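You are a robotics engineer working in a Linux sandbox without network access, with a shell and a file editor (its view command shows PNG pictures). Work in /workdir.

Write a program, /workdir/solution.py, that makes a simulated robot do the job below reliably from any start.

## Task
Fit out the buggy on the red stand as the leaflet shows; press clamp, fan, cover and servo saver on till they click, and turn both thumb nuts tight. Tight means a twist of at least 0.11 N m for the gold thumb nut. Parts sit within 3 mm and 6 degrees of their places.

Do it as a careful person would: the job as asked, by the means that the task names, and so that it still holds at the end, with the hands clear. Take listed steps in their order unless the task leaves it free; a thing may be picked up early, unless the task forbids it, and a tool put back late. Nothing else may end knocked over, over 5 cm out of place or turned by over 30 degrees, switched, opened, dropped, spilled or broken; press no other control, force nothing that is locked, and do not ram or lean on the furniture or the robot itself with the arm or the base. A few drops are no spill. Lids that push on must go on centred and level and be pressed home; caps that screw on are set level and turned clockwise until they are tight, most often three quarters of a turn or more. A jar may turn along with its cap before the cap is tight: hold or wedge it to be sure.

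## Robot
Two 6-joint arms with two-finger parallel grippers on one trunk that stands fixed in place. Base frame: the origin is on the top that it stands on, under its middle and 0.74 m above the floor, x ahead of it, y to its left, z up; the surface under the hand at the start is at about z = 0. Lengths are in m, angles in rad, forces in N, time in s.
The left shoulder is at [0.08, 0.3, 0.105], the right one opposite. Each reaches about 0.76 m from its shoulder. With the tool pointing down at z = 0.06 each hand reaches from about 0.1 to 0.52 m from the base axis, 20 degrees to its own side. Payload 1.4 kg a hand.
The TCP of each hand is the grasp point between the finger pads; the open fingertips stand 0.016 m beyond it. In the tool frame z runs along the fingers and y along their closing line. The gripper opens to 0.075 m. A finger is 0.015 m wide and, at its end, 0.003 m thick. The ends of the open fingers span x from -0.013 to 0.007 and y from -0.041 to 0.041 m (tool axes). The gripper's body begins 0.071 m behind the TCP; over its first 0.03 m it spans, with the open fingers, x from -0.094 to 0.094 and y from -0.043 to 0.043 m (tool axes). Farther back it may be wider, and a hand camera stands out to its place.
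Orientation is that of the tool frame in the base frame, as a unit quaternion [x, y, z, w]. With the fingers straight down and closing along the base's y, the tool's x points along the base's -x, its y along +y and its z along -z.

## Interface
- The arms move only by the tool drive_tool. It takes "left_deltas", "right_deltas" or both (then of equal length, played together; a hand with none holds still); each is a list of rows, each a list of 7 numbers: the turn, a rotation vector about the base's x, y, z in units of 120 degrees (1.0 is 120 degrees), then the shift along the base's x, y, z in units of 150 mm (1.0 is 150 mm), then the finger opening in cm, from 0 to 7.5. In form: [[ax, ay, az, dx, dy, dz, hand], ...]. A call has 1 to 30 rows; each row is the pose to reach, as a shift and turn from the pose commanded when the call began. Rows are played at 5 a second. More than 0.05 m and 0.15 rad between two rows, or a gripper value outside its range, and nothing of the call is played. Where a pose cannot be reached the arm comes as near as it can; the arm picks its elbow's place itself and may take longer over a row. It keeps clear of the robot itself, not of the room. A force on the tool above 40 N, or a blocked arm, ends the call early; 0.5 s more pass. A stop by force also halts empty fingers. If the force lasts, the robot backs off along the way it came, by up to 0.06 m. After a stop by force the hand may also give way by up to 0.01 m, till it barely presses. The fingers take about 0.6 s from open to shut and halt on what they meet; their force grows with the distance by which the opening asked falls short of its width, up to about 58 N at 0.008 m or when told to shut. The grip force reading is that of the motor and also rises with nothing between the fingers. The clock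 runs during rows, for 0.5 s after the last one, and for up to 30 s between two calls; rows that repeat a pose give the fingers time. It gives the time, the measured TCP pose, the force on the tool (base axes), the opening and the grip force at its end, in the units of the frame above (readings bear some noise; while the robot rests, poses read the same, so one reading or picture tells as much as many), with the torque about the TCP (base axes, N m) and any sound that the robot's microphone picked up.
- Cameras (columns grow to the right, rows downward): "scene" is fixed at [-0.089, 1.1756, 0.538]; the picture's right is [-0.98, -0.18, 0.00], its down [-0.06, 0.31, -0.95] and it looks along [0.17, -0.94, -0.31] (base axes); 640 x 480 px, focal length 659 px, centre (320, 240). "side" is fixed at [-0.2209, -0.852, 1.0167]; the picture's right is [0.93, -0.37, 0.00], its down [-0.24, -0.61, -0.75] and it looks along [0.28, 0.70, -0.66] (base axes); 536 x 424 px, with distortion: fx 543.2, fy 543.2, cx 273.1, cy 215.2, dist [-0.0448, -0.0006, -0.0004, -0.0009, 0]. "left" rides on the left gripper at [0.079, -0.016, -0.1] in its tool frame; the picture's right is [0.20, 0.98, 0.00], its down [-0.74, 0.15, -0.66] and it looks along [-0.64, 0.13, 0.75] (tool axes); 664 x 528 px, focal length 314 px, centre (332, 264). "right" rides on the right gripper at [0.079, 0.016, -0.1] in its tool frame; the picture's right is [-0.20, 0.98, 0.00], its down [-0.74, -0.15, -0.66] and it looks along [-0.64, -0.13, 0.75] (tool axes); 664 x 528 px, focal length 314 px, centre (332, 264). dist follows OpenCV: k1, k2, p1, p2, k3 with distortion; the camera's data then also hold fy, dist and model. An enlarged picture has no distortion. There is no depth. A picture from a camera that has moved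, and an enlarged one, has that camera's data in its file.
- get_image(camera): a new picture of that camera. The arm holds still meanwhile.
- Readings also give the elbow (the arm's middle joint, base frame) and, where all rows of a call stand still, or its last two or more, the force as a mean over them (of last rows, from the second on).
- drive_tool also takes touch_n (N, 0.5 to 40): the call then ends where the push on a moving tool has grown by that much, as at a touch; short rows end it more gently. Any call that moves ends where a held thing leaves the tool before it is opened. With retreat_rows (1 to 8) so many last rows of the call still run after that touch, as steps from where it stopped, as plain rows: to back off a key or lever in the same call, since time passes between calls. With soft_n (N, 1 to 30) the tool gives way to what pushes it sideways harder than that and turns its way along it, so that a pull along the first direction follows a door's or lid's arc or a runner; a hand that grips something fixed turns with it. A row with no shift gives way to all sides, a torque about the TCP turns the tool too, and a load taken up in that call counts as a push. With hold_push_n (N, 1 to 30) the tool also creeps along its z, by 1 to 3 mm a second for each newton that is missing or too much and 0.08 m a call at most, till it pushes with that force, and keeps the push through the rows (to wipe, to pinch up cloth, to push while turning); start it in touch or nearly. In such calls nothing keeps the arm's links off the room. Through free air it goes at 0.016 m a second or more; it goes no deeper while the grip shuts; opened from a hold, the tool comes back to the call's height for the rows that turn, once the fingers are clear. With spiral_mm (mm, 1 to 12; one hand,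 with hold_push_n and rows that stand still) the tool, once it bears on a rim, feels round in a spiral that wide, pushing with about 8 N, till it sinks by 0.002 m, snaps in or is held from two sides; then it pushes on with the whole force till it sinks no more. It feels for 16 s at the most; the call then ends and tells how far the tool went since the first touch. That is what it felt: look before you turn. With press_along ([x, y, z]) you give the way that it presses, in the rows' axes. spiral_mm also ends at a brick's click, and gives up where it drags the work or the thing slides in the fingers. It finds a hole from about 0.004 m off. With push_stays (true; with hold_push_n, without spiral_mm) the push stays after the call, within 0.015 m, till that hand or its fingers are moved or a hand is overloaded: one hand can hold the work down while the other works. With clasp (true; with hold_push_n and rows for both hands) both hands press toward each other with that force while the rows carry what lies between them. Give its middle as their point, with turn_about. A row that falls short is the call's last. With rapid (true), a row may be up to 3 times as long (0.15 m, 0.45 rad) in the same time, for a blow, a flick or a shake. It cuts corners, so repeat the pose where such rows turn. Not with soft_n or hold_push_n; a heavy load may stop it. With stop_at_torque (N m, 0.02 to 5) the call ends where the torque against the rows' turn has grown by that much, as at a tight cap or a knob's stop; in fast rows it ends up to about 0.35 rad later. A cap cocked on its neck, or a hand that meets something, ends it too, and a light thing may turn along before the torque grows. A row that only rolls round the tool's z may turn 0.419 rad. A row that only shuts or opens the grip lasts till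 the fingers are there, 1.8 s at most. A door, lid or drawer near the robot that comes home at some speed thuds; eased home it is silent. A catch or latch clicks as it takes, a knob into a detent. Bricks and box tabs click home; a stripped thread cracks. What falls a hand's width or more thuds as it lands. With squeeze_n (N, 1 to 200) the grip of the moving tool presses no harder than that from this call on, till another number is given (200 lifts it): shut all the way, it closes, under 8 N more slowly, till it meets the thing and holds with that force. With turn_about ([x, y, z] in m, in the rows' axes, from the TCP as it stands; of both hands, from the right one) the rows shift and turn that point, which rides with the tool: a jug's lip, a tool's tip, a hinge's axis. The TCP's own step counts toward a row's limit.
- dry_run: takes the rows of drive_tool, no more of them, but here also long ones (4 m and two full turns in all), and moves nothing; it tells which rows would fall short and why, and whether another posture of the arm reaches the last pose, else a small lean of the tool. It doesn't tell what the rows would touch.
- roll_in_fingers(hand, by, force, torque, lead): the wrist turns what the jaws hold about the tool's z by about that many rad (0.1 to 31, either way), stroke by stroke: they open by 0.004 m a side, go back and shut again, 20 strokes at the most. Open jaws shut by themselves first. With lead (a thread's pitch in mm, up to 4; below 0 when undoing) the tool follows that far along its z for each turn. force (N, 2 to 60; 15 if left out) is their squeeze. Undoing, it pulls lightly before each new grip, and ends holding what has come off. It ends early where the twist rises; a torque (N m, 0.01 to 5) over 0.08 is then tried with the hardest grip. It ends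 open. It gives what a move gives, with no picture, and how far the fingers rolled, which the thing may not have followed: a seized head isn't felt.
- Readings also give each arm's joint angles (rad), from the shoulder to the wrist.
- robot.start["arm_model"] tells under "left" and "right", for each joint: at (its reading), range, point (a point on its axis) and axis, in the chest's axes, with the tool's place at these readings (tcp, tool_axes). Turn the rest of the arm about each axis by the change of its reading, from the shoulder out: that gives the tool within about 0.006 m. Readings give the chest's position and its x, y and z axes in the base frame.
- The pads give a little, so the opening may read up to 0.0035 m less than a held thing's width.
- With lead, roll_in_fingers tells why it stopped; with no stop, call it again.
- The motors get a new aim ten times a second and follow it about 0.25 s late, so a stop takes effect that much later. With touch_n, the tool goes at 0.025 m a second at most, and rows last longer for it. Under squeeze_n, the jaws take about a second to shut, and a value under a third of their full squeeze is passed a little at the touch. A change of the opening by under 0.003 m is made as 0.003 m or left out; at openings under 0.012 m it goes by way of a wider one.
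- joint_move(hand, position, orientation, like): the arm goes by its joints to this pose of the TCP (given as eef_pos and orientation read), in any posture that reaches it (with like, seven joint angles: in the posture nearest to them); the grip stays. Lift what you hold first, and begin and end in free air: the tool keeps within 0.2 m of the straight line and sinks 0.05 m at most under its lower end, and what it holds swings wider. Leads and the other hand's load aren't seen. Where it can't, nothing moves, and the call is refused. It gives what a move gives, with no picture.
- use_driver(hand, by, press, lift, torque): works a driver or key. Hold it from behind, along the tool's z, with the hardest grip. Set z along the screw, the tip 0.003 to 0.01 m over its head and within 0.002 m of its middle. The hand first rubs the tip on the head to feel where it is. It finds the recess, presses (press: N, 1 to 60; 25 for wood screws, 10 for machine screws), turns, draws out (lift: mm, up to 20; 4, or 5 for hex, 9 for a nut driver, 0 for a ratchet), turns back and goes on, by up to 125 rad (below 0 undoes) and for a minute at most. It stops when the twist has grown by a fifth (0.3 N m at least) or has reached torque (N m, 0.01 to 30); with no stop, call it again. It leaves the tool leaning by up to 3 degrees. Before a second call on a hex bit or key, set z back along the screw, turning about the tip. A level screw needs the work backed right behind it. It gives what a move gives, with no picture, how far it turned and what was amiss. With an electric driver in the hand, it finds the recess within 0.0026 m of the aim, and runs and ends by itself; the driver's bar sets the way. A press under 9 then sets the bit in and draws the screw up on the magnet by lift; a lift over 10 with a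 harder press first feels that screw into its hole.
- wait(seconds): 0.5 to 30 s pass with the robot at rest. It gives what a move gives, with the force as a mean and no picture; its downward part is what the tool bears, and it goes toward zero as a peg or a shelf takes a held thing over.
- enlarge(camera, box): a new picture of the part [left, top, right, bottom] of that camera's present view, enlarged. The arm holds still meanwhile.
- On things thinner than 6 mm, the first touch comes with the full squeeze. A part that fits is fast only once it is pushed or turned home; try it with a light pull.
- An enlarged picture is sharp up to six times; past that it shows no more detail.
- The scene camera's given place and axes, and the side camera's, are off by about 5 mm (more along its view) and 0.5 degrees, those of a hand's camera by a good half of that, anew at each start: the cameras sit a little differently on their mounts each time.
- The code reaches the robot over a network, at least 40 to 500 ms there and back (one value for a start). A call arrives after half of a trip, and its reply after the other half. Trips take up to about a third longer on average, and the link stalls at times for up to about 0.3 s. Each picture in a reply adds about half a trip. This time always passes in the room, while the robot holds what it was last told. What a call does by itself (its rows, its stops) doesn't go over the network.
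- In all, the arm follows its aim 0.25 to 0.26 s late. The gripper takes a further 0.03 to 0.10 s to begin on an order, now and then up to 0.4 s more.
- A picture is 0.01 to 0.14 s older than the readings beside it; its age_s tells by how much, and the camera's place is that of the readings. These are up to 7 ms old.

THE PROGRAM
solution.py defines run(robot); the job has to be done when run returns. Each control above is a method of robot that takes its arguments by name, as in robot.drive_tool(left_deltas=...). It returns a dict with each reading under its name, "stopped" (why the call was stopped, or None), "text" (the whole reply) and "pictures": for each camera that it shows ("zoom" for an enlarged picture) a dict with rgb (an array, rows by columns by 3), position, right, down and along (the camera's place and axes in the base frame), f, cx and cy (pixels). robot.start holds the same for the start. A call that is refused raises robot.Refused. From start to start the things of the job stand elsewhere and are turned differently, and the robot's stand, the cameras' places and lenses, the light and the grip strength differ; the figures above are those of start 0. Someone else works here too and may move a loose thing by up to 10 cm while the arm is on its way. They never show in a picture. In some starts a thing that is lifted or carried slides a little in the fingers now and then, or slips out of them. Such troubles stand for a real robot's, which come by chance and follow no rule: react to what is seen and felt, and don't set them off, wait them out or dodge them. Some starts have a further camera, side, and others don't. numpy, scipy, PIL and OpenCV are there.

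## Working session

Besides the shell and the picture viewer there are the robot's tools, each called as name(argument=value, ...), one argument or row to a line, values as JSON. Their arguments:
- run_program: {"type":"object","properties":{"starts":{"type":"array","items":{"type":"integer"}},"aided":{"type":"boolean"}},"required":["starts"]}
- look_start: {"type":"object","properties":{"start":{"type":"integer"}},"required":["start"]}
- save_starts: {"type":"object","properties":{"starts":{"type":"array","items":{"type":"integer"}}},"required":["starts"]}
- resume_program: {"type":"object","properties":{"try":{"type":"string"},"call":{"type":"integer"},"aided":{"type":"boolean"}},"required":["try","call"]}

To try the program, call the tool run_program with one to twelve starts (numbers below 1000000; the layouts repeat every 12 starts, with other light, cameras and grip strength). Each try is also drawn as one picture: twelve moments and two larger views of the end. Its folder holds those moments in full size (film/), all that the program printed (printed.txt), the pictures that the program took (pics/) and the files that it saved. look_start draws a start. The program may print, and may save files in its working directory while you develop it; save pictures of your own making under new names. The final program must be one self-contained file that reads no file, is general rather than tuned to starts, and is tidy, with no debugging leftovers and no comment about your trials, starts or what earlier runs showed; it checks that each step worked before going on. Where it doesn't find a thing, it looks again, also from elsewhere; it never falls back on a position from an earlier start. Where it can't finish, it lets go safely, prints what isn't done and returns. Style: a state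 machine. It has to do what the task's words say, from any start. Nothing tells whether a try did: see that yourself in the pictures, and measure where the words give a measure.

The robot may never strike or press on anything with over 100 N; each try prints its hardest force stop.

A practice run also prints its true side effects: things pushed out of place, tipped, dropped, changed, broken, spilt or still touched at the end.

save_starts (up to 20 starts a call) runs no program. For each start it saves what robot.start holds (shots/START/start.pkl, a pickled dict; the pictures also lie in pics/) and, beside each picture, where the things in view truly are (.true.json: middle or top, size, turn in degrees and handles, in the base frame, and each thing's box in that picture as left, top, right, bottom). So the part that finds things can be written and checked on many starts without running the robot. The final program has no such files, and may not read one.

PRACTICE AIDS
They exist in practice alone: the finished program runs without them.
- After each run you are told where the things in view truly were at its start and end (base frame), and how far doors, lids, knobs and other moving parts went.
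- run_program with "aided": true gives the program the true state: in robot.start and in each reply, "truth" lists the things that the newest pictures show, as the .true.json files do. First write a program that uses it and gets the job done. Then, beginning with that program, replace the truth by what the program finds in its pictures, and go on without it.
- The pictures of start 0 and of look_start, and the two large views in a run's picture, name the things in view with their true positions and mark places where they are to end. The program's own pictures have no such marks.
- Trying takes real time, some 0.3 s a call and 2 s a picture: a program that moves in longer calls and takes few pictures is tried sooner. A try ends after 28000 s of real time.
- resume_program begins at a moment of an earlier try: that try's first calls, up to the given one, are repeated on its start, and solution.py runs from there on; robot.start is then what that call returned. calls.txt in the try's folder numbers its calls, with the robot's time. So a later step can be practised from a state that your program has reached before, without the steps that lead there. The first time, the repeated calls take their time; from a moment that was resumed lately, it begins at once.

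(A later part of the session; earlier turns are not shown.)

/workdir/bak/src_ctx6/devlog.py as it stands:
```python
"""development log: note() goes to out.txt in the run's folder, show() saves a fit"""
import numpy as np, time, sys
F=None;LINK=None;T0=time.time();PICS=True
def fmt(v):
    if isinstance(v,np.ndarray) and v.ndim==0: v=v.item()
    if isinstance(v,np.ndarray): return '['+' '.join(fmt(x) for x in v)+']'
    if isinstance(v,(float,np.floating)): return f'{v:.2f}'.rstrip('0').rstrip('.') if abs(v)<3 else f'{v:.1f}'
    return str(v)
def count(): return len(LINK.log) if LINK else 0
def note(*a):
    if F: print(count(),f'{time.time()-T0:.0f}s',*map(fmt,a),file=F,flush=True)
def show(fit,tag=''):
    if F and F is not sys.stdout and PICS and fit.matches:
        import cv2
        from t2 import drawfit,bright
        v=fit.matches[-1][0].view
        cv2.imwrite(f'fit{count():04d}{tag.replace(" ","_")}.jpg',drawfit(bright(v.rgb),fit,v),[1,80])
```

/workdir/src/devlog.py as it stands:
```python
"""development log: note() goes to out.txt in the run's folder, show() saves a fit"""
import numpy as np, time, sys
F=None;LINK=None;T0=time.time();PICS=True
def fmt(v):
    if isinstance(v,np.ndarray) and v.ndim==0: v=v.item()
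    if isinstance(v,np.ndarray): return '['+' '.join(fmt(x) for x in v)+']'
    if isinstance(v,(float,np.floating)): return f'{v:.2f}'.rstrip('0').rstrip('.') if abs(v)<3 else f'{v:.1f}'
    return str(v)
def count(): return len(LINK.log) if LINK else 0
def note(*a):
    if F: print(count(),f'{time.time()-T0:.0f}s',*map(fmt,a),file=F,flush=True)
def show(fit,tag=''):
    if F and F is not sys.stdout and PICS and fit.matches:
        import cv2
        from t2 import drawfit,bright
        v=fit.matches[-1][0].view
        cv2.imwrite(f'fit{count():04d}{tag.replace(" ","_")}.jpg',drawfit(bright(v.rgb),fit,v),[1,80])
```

```bash
cd /workdir && ls && wc -l src/*.py dev/r.py
```

```text
bak
dev
pics
runs
shots
solution.py
src
start0
    17 src/devlog.py
    31 src/devtruth.py
   272 src/s10_finder.py
   229 src/s11_job.py
   179 src/s1_geometry.py
   191 src/s2_shapes.py
   223 src/s3_models.py
   344 src/s4_vision.py
   161 src/s5_planning.py
   278 src/s6_arm.py
   524 src/s7_grasps.py
   122 src/s8_sighting.py
   304 src/s9_handling.py
    83 dev/r.py
  2958 total
```

```bash
cd /workdir && cat src/s11_job.py
```

```text
from s10_finder import *  # DEV
import devlog  # DEV

# ----------------------------------------------------------------------------------------------------------------------
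# The job, as a state machine: each state is a method that returns the next one
# ----------------------------------------------------------------------------------------------------------------------
STEPS = [(kind, seat) for kind in KIT for seat in kind.seats]
MOST_SETBACKS, MOST_RAKINGS, HARD_RAKING = 10, 8, 15


class Job:
    def __init__(self, link):
        self.bench = Bench({hand: Arm(link, hand) for hand in HANDS})
        self.step, self.setbacks, self.rakings = 0, 0, 0
        self.finder, self.rounds, self.wanted = None, 0, [MOTOR]
        self.part, self.hand, self.holds, self.stuck, self.pushed, self.trouble = [None] * 6

    def run(self, state=None):
        state = state or self.locate
        while state:
            try:
                state = self.entering(state)  # DEV
                state = state and state()
            except Trouble as trouble:
                note('TROUBLE', trouble)  # DEV
                self.trouble, self.setbacks = trouble, self.setbacks + 1
                state = self.recover if self.setbacks <= MOST_SETBACKS else self.give_up

    def entering(self, state):  # DEV
        return state  # DEV

    def loose(self, kind):
        return [part for part in self.bench.parts if part.kind is kind and part.seat is None]

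    def options(self, part, seat=None):
        """Each arm's grasps of a part where it lies, or on a seat."""
        return [Options(self.bench.planned_space(arm, part), part.kind, part.where if seat is None else seat, seat is not None)
                for arm in self.bench.arms.values()]

    def seat_options(self, part):
        return self.options(part, part.kind.seats[sum(other.kind is part.kind for other in self.bench.parts if other.seat is not None)])

    # Getting to know the bench

    def locate(self):
        """Finds the buggy, and by it where each hand truly is."""
        bench = self.bench
        bench.table = Table(np.eye(4))
        first, buggy = find_buggy(bench)
        for arm in bench.arms.values():
            arm.origin = inv(buggy)
        bench.table, bench.buggy = Table(inv(buggy)), [(BUGGY, np.eye(4))]
        sights = list(calibrate(bench, first, 5))
        bench.other(first).origin, bench.table = first.base, Table(first.base)
        note('base off', step_of(devlog.LINK.chassis @ first.base) * 1000)  # DEV
        self.finder = Finder(bench)
        for sight in itertools.chain(sights, calibrate(bench, bench.other(first), 5)):
            self.finder.keep(sight)
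        bench.table.account_for(BUGGY, np.eye(4), 0.02)
        return self.survey

    def survey(self):
        """Looks all over the table."""
        for _ in range(16):
            if not self.finder.explore(60):
                break
        self.finder.trim()
        return self.search

    def search(self):
        """Follows up what the pictures suggest, and takes more of them while parts are missing."""
        self.finder.follow_up(max(0.35 - 0.04 * self.rounds, 0.15), 1 + self.rounds // 2, max(PROOF - 0.04 * self.rounds, 0.18))
        note('missing', [kind.name for kind in self.finder.missing()])  # DEV
        if not set(self.finder.missing()) & set(KIT if self.rounds < 4 and self.step == 0 else self.wanted):
            self.rounds = 0
            if not self.finder.missing():
                self.finder.forget()
            return self.choose
        self.rounds += 1
        if self.rounds > 10:
            self.trouble = Trouble('not all parts can be found')
            return self.give_up
        for _ in range(3):
            self.finder.explore(0, 1 + 0.8 * self.rounds)
        return self.search

    # Choosing what to do next

    def choose(self):
        """Goes for the next part of the leaflet. The nuts have to be within the fingers' reach while the strap is still loose."""
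        if self.step == len(STEPS):
            return self.finish
        kind = STEPS[self.step][0]
        self.wanted = [NUT, STRAP] if kind is STRAP else [kind]
        if set(self.wanted) & set(self.finder.missing()):
            return self.search
        for part in sum(map(self.loose, self.wanted), [])[:None if kind is STRAP else 1]:
            self.part, self.hand, picks = part, None, self.options(part)
            hard = min(cheapest(pick.costs, pick.hold)[0] for pick in picks) > WORST_HOLD
            if hard and STRAP not in (part.kind, *[p.kind for p in self.bench.parts if p.seat is not None]) and self.rakings < MOST_RAKINGS:
                self.stuck, self.wanted = part, self.wanted + [STRAP]
                return self.free if self.loose(STRAP) else self.search
        move = next_move(self.bench, part, picks, self.seat_options(part))[1]
        if move is None:
            raise Trouble(f'there is no way to take the {kind.name}')
        return self.begin(part, move)

    def free(self):
        """Goes for the strap to rake a part into the open, or first for a neighbour that is in the way of that."""
        stuck, strap = self.stuck, self.loose(STRAP)[0]
        self.rakings += 1
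        cost, move = rake_move(self.bench, stuck, strap, self.options(strap))
        note('rake', stuck.kind.name, stuck.middle * 1000, cost)  # DEV
        if cost > HARD_RAKING:
            gaps = {part: distance_to([part.thing], apply(stuck.where, skin(stuck.kind)), 0.1).min()
                    for part in self.bench.parts if part.seat is None and part not in (stuck, strap)}
            for part in sorted((part for part in gaps if gaps[part] < 0.09), key=gaps.get):
                clearing_cost, clearing = staged_move(self.bench, part, first_holds(self.options(part)),
                                                      self.seat_options(part), [stuck.middle])
                if clearing_cost < cost:
                    return self.begin(part, clearing)
        if move is None:
            self.rakings = MOST_RAKINGS
            return self.choose
        return self.begin(strap, move)

    def begin(self, part, move):
        self.part, self.holds, self.hand = part, move, Hand(self.bench, move[0].arm)
        first, last = self.holds  # DEV
        note('MOVE', part.kind.name, first.arm.hand, first.cost, np.arccos(min(1, -first.tool[2, 2])) / DEG, '>', last.cost, np.arccos(min(1, -last.tool[2, 2])) / DEG, 'seat' if getattr(last, 'seated', 0) else last.where[:3, 3] * 1000, getattr(last, 'shift', 0) * 1000, 'tip', apply(first.grasp, TIP) * 1000, 'w', first.width * 1000)  # DEV
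        return self.take

    # Moving and fitting parts

    def take(self):
        self.hand.take(self.part, self.holds[0])
        goal = self.holds[1]
        return self.rake if isinstance(goal, Sweep) else self.seat if goal.seated else self.put_down

    def put_down(self):
        self.hand.put_down(self.holds[1])
        return self.follow if self.pushed else self.choose

    def rake(self):
        self.pushed = self.holds[1].pushed
        self.hand.rake(self.holds[1])
        return self.set_aside

    def set_aside(self):
        """Finds a free place for what the hand holds."""
        space, away = self.bench.planned_space(self.hand.arm, self.part), [self.pushed.middle] if self.pushed else []
        move = staged_move(self.bench, self.part, [(space, self.holds[0])], self.seat_options(self.part), away)[1]
        if move is None:
            raise Trouble(f'there is no free place for the {self.part.kind.name}')
        self.holds = move
        note('aside', move[1].cost, move[1].where[:3, 3] * 1000)  # DEV
        return self.put_down

    def follow(self):
        """Looks where a part has been pushed to."""
        part, self.pushed = self.pushed, None
        self.look_for(part)
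        return self.choose

    def look_for(self, part):
        self.bench.parts.remove(part)
        self.finder.forget(part.middle)
        self.finder.inspect(part.kind, part.where)

    def seat(self):
        self.hand.seat(self.holds[1])
        return self.release

    def release(self):
        hold = self.holds[1]
        self.part.where = hold.where
        self.hand.leave(hold.gap, hold.open_way)
        return self.tighten if self.part.kind is NUT else self.check

    def tighten(self):
        arcs = {arm: turning_arc(self.bench.planned_space(arm, self.part), self.part.where) for arm in self.bench.arms.values()}
        arm = max(arcs, key=lambda arm: len(arcs[arm]) + 8 * (arm is self.hand.arm))
        self.hand = Hand(self.bench, arm)
        if len(arcs[arm]) < 5 or not self.hand.tighten(arcs[arm]):
            raise Trouble('the thumb nut does not get tight')
        return self.check

    def check(self):
        arm, part = self.hand.arm, self.part
        sight = arm.look([None, zoom_on(arm, corners_round(part.kind, part.where, 0.02))])
        fit_buggy(self.bench, sight)
        fit = fit_part(self.bench, sight, part, [0.002] * 3 + [0.03] * 3)
        part.seat, part.where = part.where, sight.camera @ fit.where
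        versus(part, part.where)  # DEV
        self.step, self.setbacks, self.rakings = self.step + 1, 0, 0
        for arm in self.bench.arms.values():
            arm.failures = []
        return self.choose

    # Setbacks and the end

    def recover(self):
        """Gets the hand clear, lays aside what it still holds, and looks anew for a part that is lost."""
        if self.finder is None:
            return self.locate
        hand, part = self.hand, self.part
        if hand:
            hand.arm.failures.append(hand.arm.tool())
            if hand.arm.load and hand.grips(self.holds[0]):
                hand.back_off()
                return self.set_aside
            if hand.arm.load:
                part.where = resting(part.kind, hand.where)
            hand.arm.load = None
            hand.arm.set_grip(max(hand.arm.gap, self.holds[0].gap))
            hand.back_off()
        self.hand, self.part = None, None
        if part and part.seat is None:
            self.look_for(part)
        return self.follow if self.pushed else self.choose

    def give_up(self):
        return None

    def finish(self):
        for arm in self.bench.arms.values():
            self.bench.park(arm)
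        note('FINISHED')  # DEV
        return None
```

```bash
cd /workdir && cat src/s9_handling.py src/s8_sighting.py
```

```text
from s8_sighting import *  # DEV
from devtruth import versus, nut_truth  # DEV

# ----------------------------------------------------------------------------------------------------------------------
# Handwork
# ----------------------------------------------------------------------------------------------------------------------
NUT_TWIST = 0.13     # N m; the stop goes by what the twist has beyond the joints' friction
NUT_SQUEEZE = 40     # N; with this grip the fingers slip on the knurl before the thread can strip


class Lost(Trouble):
    """A part is not where it was believed to be."""


class Hand:
    """What an arm does with parts."""

    def __init__(self, bench, arm):
        self.bench, self.arm = bench, arm

    @property
    def where(self):
        """The pose of the part in the hand."""
        return self.arm.tool() @ self.arm.held

    def go(self, tool, gap=None):
        self.bench.travel(self.arm, self.arm.solve(tool)[0], gap)

    def carry(self, poses, step=0.012, force=None, point=None):
        """Leads the part through some poses; at the last one it bears with a force on a point given in its own frame."""
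        point = apply(poses[-1], np.zeros(3) if point is None else point)
        self.arm.glide([where @ inv(self.arm.held) for where in poses], step, None, force, point)

    def hover(self, where, tolerance=0.0006):
        self.carry([where])
        self.arm.settle(where @ inv(self.arm.held), tolerance)

    # Taking and leaving

    def take(self, part, hold):
        arm, kind = self.arm, part.kind
        self.go(shifted(hold.tool, hold.open_way[-1]), hold.gap)
        part.where = hold.where
        sight = arm.look([zoom_on(arm, corners_round(kind, part.where))])
        fit = fit_part(self.bench, sight, part, [0.006, 0.006, 0.001, 0.006, 0.006, 0.1], 0.05)
        if fit.points > 40:
            if fit.score < 0.3:
                raise Lost(f'the {kind.name} is not where it was')
            part.where = sight.camera @ fit.where
        versus(part, part.where)  # DEV
        tool = part.where @ hold.grasp
        near = shifted(tool, unit(hold.open_way[0]) * min(0.01, norm(hold.open_way[0])))
        arm.glide([shifted(tool, offset) for offset in hold.open_way[::-1]] + [near])
        arm.settle(near, 0.001, 2)
        arm.glide([tool], 0.003)
        arm.settle(tool, 0.001, 2)
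        miss = (inv(tool) @ arm.tool())[:3, 3]
        if norm(miss) > 0.005:
            note('miss', miss * 1000, arm.reading('force'))  # DEV
            raise Trouble(f'the fingers do not get round the {kind.name}')
        arm.set_grip(0)
        note('grip', miss * 1000, arm.gap * 1000, hold.width * 1000, arm.reading('gripper_force'), arm.reading('force'))  # DEV
        if not self.grips(hold):
            self.leave(hold.gap, hold.open_way)
            raise Lost(f'the fingers did not close on the {kind.name} as they should')
        arm.load, arm.held = part, shifted(inv(hold.grasp), -miss * (1, 0, 1))
        tool = arm.tool()
        arm.glide([shifted(tool, offset) for offset in hold.loaded_way], 0.008)
        note('lifted', arm.gap * 1000, arm.reading('force'), (arm.tool() - tool)[:3, 3] * 1000 - hold.loaded_way[-1] * 1000)  # DEV

    def grips(self, hold):
        return abs(self.arm.gap + 0.0007 - hold.width) < 0.003

    def check_load(self, sight=None):
        arm = self.arm
        if arm.gap < 0.003:
            raise Lost(f'the {arm.load.kind.name} has left the fingers')
        fit = fit_load(self.bench, sight or arm.look([zoom_on(arm, corners_round(arm.load.kind, self.where))]))
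        if fit.score > 0.4:
            arm.held = arm.mount @ fit.where

    def leave(self, gap, way):
        """Opens the fingers and draws the hand back."""
        arm = self.arm
        arm.load = None
        arm.glide([arm.tool()])
        arm.set_grip(gap)
        tool = arm.tool()
        arm.glide([shifted(tool, offset) for offset in way], 0.008)

    def back_off(self):
        """Draws the hand, and what it holds, into free air."""
        arm, space = self.arm, self.bench.space(self.arm)
        if space.all(arm.q[None])[0] < 0.008:
            tool, load = arm.tool(), apply(arm.held, skin(arm.load.kind)) if arm.load else finger_cloud(arm.gap, FINGER_EDGES)
            way = way_out(space, tool, arm.gap, load)[1] or [unit(Z - tool[:3, 2]) * 0.03]
            arm.glide([shifted(tool, offset) for offset in way], 0.006)

    def land(self, where, beyond=0.004):
        """Lowers the part to a pose and some way beyond; tells how far above that pose it comes to rest."""
        self.hover(shifted(where, Z * 0.003))
        self.carry([shifted(where, -Z * beyond)], 0.0015)
        return (self.where - where)[2, 3]

    def put_down(self, hold):
        arm, part = self.arm, self.arm.load
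        self.go(shifted(hold.tool, hold.loaded_way[-1]))
        self.check_load()
        self.carry([shifted(hold.where, offset) for offset in hold.loaded_way[::-1]])
        height = self.land(hold.where)
        part.where = resting(part.kind, self.where)
        note('put down', height * 1000, arm.reading('force'))  # DEV
        self.leave(hold.gap, hold.open_way)

    # Raking

    def rake(self, sweep):
        """Pushes a part along with the strap, bit by bit for as long as it yields, and comes back the same way."""
        arm, part = self.arm, sweep.pushed
        self.go(shifted(sweep.tool, sweep.loaded_way[-1]))
        sight = arm.look([None, zoom_on(arm, corners_round(STRAP, self.where))])
        self.check_load(sight)
        world = fit_buggy(self.bench, sight)
        start = sweep.where if world is None else world @ sweep.where
        way = [shifted(start, offset) for offset in sweep.loaded_way]
        self.carry(way[::-1], 0.008)
        self.hover(start, 0.001)
        for offset in along([sweep.shift], 0.025):
            self.carry([shifted(start, offset)], 0.006, unit(offset) * 0.5 * part.kind.weight, apply(inv(start), part.middle))
            note('raked', offset * 1000, *self.off(shifted(start, offset)))  # DEV
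            if (shifted(start, offset) - self.where)[:3, 3] @ unit(offset) > 0.012:
                break
        part.where = shifted(part.where, unit(sweep.shift) * max((self.where - start)[:3, 3] @ unit(sweep.shift) - RAKE_GAP, 0))
        self.carry([start, *way], 0.01)

    # Seating

    def sight_seat(self, seat):
        """Looks at the part in the hand and at its seat; gives the seat as the arm has it."""
        arm, kind = self.arm, self.arm.load.kind
        sight = arm.look([None, zoom_on(arm, np.vstack([corners_round(kind, where) for where in (seat, self.where)]))])
        self.check_load(sight)
        world = fit_buggy(self.bench, sight)
        if world is None:
            raise Trouble('the buggy is not where it was')
        arm.load.where = sight.tool @ arm.held
        versus(arm.load, arm.load.where)  # DEV
        for base in self.bench.parts:
            if base.kind.name == kind.base:
                fit = fit_part(self.bench, sight, base, [0.0005, 0.0005, 0.0003, 0.005, 0.005, 0.015])
                base.where = sight.camera @ fit.where if fit.score > 0.5 else base.where
                versus(base, base.where)  # DEV
                seat = base.where @ inv(base.seat) @ seat
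        return world @ seat

    def approach(self, hold):
        """Brings the part over its seat; gives the seat as the arm has it."""
        kind = self.arm.load.kind
        self.go(shifted(hold.tool, hold.loaded_way[-1]))
        self.check_load()
        self.carry([shifted(hold.where, offset) for offset in hold.loaded_way[:0:-1] + [Z * (kind.entry + 0.007)]])
        seat = self.sight_seat(hold.where)
        self.hover(shifted(seat, Z * (kind.entry + 0.004)), 0.001)
        return seat

    def seat(self, hold):
        """Puts the part in its place and makes it fast; the fingers stay on it."""
        kind = self.arm.load.kind
        way_in = {MOTOR: self.lay_in, CLAMP: self.clip_on, SAVER: self.slip_on, STRAP: self.strap_on, NUT: self.slip_on}
        seat = self.approach(hold)
        for _ in range(3):
            clicks = self.arm.link.clicks
            if way_in.get(kind, self.slide_in)(seat) and (kind.button is None or self.press(clicks)) or not self.comes_off():
                return
            self.carry([shifted(self.where, Z * 0.003), shifted(seat, Z * (kind.entry + 0.007))], 0.004)
            seat = self.sight_seat(hold.where)
        raise Trouble(f'the {kind.name} does not go into its place')

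    def lay_in(self, seat):
        height = self.land(shifted(seat, Z * MOTOR.rim), MOTOR.rim - MOTOR.drop + 0.001) + MOTOR.rim
        note('laid', *self.off(seat))  # DEV
        return height < MOTOR.drop + 0.003

    def clip_on(self, seat):
        height = self.land(shifted(seat, Z * CLAMP.rim), 0.006)
        note('laid', *self.off(seat))  # DEV
        return height < 0.003

    def slip_on(self, seat):
        """Taps the part on its studs, each time where its holes are the most likely to meet them, till it sinks."""
        kind = self.arm.load.kind
        guesses = np.random.default_rng(0).normal(size=(400, 3)) * (0.0013, 0.0013, 0.004 * (kind is STRAP))
        chances, bias = np.ones(len(guesses)), np.zeros(3)

        def nearness(a, b):
            return np.exp(-(norm((a - b) * (1, 1, 0.08 * (kind is STRAP))) / 0.0011) ** 2)

        for _ in range(14):
            aim = guesses[(nearness(guesses[:, None], guesses) @ chances).argmax()] - bias
            rim = seat @ flat(*aim[:2], kind.rim, aim[2])
            above = shifted(rim, Z * 0.003)
            self.carry([shifted(self.where, Z * max(0, (above - self.where)[2, 3])), above, rim], 0.0015)
            here = inv(seat) @ self.where
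            self.carry([seat @ flat(*here[:2, 3], kind.rim - 0.001, yaw_of(here))] * 2, 0.002, -Z * 3.5)
            here = inv(seat) @ self.where
            tried = np.r_[here[:2, 3], yaw_of(here)]
            note('hop', (aim + bias) * 1000, *self.off(seat))  # DEV
            if here[2, 3] < kind.rim - 0.001:
                self.carry([seat @ flat(*tried[:2], max(kind.rim - 0.005, 0), tried[2])] * 2, 0.002, -Z * 4)
                note('sunk', *self.off(seat))  # DEV
                if (self.where - seat)[2, 3] < max(kind.rim - 0.0032, 0.0015):
                    return True
            chances *= 1 - 0.75 * nearness(guesses, tried)
            bias += 0.35 * (tried - aim - bias)
        return False

    def strap_on(self, seat):
        if not self.slip_on(seat):
            return False
        here = inv(seat) @ self.where
        self.carry([seat @ flat(*here[:2, 3], 0, yaw_of(here))], 0.0015, -Z * 4)
        note('down', *self.off(seat))  # DEV
        return (self.where - seat)[2, 3] < 0.003

    def off(self, seat):  # DEV
        return np.r_[(self.where - seat)[:3, 3] * 1000, turn_of((self.where @ inv(seat))[:3, :3]) / DEG], self.arm.reading('force')  # DEV

    def slide_in(self, seat):
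        """Sets the part on the rim of its tray, dips one corner into it, slides that home and brings the rest down."""
        kind, over = self.arm.load.kind, self.arm.load.kind.corner[0] < 0
        way = np.r_[np.sign(inv(seat)[:2, :3] @ self.arm.tool()[:3, 0] + 0.01 * np.array([1, -1])), 0]
        low = np.r_[kind.corner, 0] * way
        onward = seat[:3, :3] @ way
        start = shifted(seat, Z * kind.rim - onward * 0.0024)
        rim = self.land(start)
        note('rim', *self.off(seat))  # DEV
        angles = np.clip(0.003 / (2 * np.abs(kind.corner)), 2.5 * DEG, 6 * DEG) * np.sign(low[:2])
        dip = pose(turn([-angles[1], angles[0], 0]))
        self.carry([shifted(start, Z * rim) @ dip], 0.003, -Z * 3, low)
        note('dip', *self.off(seat))  # DEV
        home = shifted(seat, onward * 0.0007 + Z * rim)
        self.carry([shifted(home, Z * kind.rim) @ dip], 0.001, onward * 1.8 - Z * 2, low)
        note('slid', *self.off(seat))  # DEV
        self.carry([shifted(home, Z * (kind.rim - 0.002)), home], 0.002, onward * 1.8 - Z * 4)
        note('level', *self.off(seat))  # DEV
        self.carry([shifted(seat, Z * rim)], 0.001, -Z * 4)
        note('down', *self.off(seat))  # DEV
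        return kind.button is not None or (self.where - seat)[2, 3] - rim < 0.4 * kind.rim

    def press(self, clicks):
        """Pushes the part straight down, harder and harder; tells whether it has clicked."""
        where, button, link = self.where, self.arm.load.kind.button, self.arm.link
        for force in range(9, 50, 6):
            if link.clicks > clicks or self.arm.reading('force')[2] > 31:
                break
            self.carry([where] * 2, 0.001, -Z * force, button * (1, 1, 0))
            note('press', force, *self.off(where))  # DEV
        self.carry([where] * 2, 0.001)
        return link.clicks > clicks

    def comes_off(self):
        """Tries the part with a pull that is too light to lift the buggy."""
        where = self.where
        self.carry([shifted(where, Z * 0.005)], 0.002)
        note('pull', *self.off(where))  # DEV
        if (self.where - where)[2, 3] > 0.002:
            return True
        self.carry([where], 0.002)
        return False

    # Tightening

    def tighten(self, arc):
        """Turns a nut stroke by stroke, till the twist has ended two strokes on end."""
        arm, stops = self.arm, 0
        self.go(shifted(arc[0], Z * 0.035), NUT_GAP)
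        world = fit_buggy(self.bench, arm.look([None, FAR_HALF]))
        arc = arc if world is None else world @ arc
        arm.glide([arc[0]], 0.008)
        for stroke in range(450 // len(arc)):
            arm.settle(arc[0], 0.001, 2)
            starting = stroke * len(arc) < 50
            arm.set_grip(0, 12 if starting else NUT_SQUEEZE)
            if abs(arm.gap - 0.019) > 0.003:
                raise Lost('the thumb nut is not on its stud')
            stops = stops + 1 if self.meets_twist(arc, 2 * starting) else 0
            reached = apart(arc, arm.tool())[1].argmin()
            note('stroke', stroke, stops, reached, arm.reading('wrist_torque'), nut_truth(arc))  # DEV
            arm.set_grip(NUT_GAP)
            if stops == 2:
                break
            arm.follow(arm.solve(arc[reached::-1])[0])
        arm.glide([shifted(arm.tool(), Z * 0.04)], 0.008)
        return stops == 2

    def meets_twist(self, arc, push):
        way = self.arm.solve(arc[1:])[0]
        try:
            self.arm.follow(way, push=self.arm.bearing(way[len(way) // 2], -Z * push), stop_at_torque=NUT_TWIST)
        except Stopped as stop:
            if 'torque' not in str(stop):
                raise
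            return True
        return False
from s7_grasps import *  # DEV

# ----------------------------------------------------------------------------------------------------------------------
# Sightings: of the fingers, of the buggy, and of parts whose place is roughly known
# ----------------------------------------------------------------------------------------------------------------------
FAR_HALF = [166, 0, 498, 264]


def corners_round(kind, where, pad=0.012):
    return apply(where, np.array(list(itertools.product(*zip(kind.shape.low - pad, kind.shape.high + pad)))))


def zoom_on(arm, points, most=4.0):
    return box_round(apply(inv(arm.tool() @ arm.mount), points), 1.3, most)


def fit_mount(sight):
    """Finds how the camera sits on the hand from where the fingers show."""
    arm, shape, guess = sight.arm, sight.hand[0], inv(camera_mount(sight.arm.hand))
    starts = [best_shift(sight.views[0], shape, shifted(guess, Z * depth * MM), reach=20) for depth in range(-9, 10, 3)]
    fits = [Fit(sight.views, shape, guess, [0.004] * 3 + [0.006] * 3, (), (12, 6, 3, 3), start=where)
            for where, _ in sorted(starts, key=lambda start: -start[1])[:3]]
    fit = max(fits, key=lambda fit: fit.score)
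    note('mount', arm.hand, fit.score, step_of(inv(guess) @ fit.where) * 1000)  # DEV
    arm.mount = inv(fit.where)
    sight.camera = arm.tool(sight.q) @ arm.mount
    return fit.score


def fit_buggy(bench, sight):
    """Fits the buggy in a sight and lets the arm learn from it; gives the buggy's pose as the arm believed it, or None."""
    arm, view, guess = sight.arm, sight.views[0], inv(sight.camera)
    others = sight.seen([part.thing for part in bench.parts if part is not arm.load])
    others += [(arm.load.kind.shape, inv(arm.mount) @ arm.held)] if arm.load else []
    starts = [guess]
    if len(arm.fixes) < 3:
        axis = unit(apply(guess, BUGGY.middle))
        shifts = [best_shift(view, BUGGY, pose(turn(axis * k * 2.5 * DEG)) @ guess, others, 60) for k in range(-4, 5)]
        starts = [where for where, _ in sorted(shifts, key=lambda shift: -shift[1])[:3]]
    elif len(arm.fixes) < 8:
        starts = [best_shift(view, BUGGY, guess, others, 24)[0], guess]
    finest = max(view.f for view in sight.views)
    for start in starts:
        fit = Fit(sight.views, BUGGY, guess, arm.doubt(sight) * 9, others, (0.025 * finest, 0.014 * finest, 6, 3.5), start)
        note('buggy', arm.hand, fit.score, fit.points, step_of(sight.camera @ fit.where) * 1000); show(fit, 'b')  # DEV
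        if fit.score > 0.6 and fit.points > 80:
            arm.learn(sight.q, fit)
            sight.camera, sight.located = inv(fit.where), True
            return arm.tool(sight.q) @ arm.mount @ fit.where
    return None


def free_views(bench, arm, targets, distances, elevations, margin, count):
    """Some postures, drawn by chance, in which the arm's camera faces one of the targets and the arm has room."""
    azimuths = np.arange(12) * 30 * DEG + bench.random.random()
    cameras = cameras_facing(np.zeros(3), distances, np.radians(elevations), azimuths)
    cameras = shifted(bench.random.choice(cameras, 4000), bench.random.choice(targets, 4000))
    q, reach = arm.solve(cameras @ inv(arm.mount))
    q, space, found = q[reach > 0.06], bench.planned_space(arm, None), []
    for first in range(0, len(q), 100):
        if len(found) < count:
            found += list(q[first:first + 100][space.all(q[first:first + 100]) > margin])
    return found[:count]


def calibrate(bench, arm, fixes):
    """Shows the arm the buggy from several sides, till it knows where its hand truly is; yields the sights."""
    for _ in range(3 * fixes):
        if len(arm.fixes) >= fixes:
            return
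        if len(arm.fixes) < 2:
            views = free_views(bench, arm, [Z * 0.05], [0.3, 0.33], [50, 65, 80], 0.05, 30)
        else:
            targets = bench.random.uniform((-0.06, -0.1, 0.05), (0.06, 0.1, 0.05), (30, 3))
            views = free_views(bench, arm, targets, [0.2, 0.24, 0.3], [35, 45, 55, 70, 85], 0.035, 30)
        if views:
            known = np.array([q for q, *_ in arm.fixes] or [arm.q])
            sign = 1 if arm.fixes else -1
            bench.travel(arm, max(views, key=lambda q: sign * norm(known - q).min()), OPEN)
            sight = arm.look([None, FAR_HALF])
            if not arm.fixes:
                fit_mount(sight)
            if fit_buggy(bench, sight) is not None:
                yield sight
    raise Trouble(f'the {arm.hand} camera does not make out the buggy')


def fit_part(bench, sight, part, spread, search=0.0):
    """Fits a part near its believed pose; the spread is in the world's axes, the search an angle in the picture."""
    view, shape, guess = sight.views[-1], part.kind.shape, inv(sight.camera) @ part.where
    others = sight.seen([thing for thing in bench.things(part) if thing[0].exact])
    middle, fits = pose(part.where[:3, :3].T, shape.middle), []
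    for yaw in (0, -6, 6, -12, 12) if search and part.kind is not NUT else (0,):
        start = guess @ middle @ flat(0, 0, 0, yaw * DEG) @ inv(middle)
        start = best_shift(view, shape, start, others, view.f * search)[0] if search else start
        fits.append(Fit([view], shape, guess, covariance_in(middle, spread), others, (view.f * 0.015, 8, 5), start))
        if fits[-1].score > 0.8:
            break
    fit = max(fits, key=lambda fit: fit.score)
    note('part', part.kind.name, fit.score, fit.points, (sight.camera @ fit.where - part.where)[:3, 3] * 1000, turn_of((sight.camera @ fit.where @ inv(part.where))[:3, :3]) / DEG); show(fit, 'p')  # DEV
    return fit


def fit_load(bench, sight):
    """Fits the part in the hand. The fingers centre it and square it up along their closing line, but it may have slid."""
    arm, view, shape = sight.arm, sight.views[-1], sight.arm.load.kind.shape
    others = sight.seen([thing for thing in bench.things(arm.load) if thing[0].exact])
    spin, down = 0.1 if arm.load.kind is SAVER else 0.015, unit(-sight.tool[2, :3] * (1, 0, 1))

    def fitted(slide, tilt, looseness):
        held = pose(p=TIP + slide * down) @ pose(rot(1, tilt)) @ pose(p=-TIP) @ arm.held
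        spread = [0.002 * looseness, 0.0004, 0.001 * looseness, 0.012, 0.04 * looseness, spin]
        prior = covariance_in(inv(held) @ pose(p=TIP), spread)
        return Fit([view], shape, inv(arm.mount) @ held, prior, others, (view.f * 0.02, 8, 5))

    fit = fitted(0, 0, 1)
    if fit.score < 0.75:
        tried = [(slide * MM, 0) for slide in (4, 8, 12, 16)] + [(0, tilt * DEG) for tilt in (-25, -12, 12, 25)]
        other = max((fitted(*guess, 2.5) for guess in tried), key=lambda fit: fit.score)
        fit = other if other.score > fit.score + 0.1 else fit
    note('load', arm.load.kind.name, fit.score, fit.points, (arm.mount @ fit.where - arm.held)[:3, 3] * 1000, turn_of((arm.mount @ fit.where @ inv(arm.held))[:3, :3]) / DEG); show(fit, 'l')  # DEV
    return fit
```

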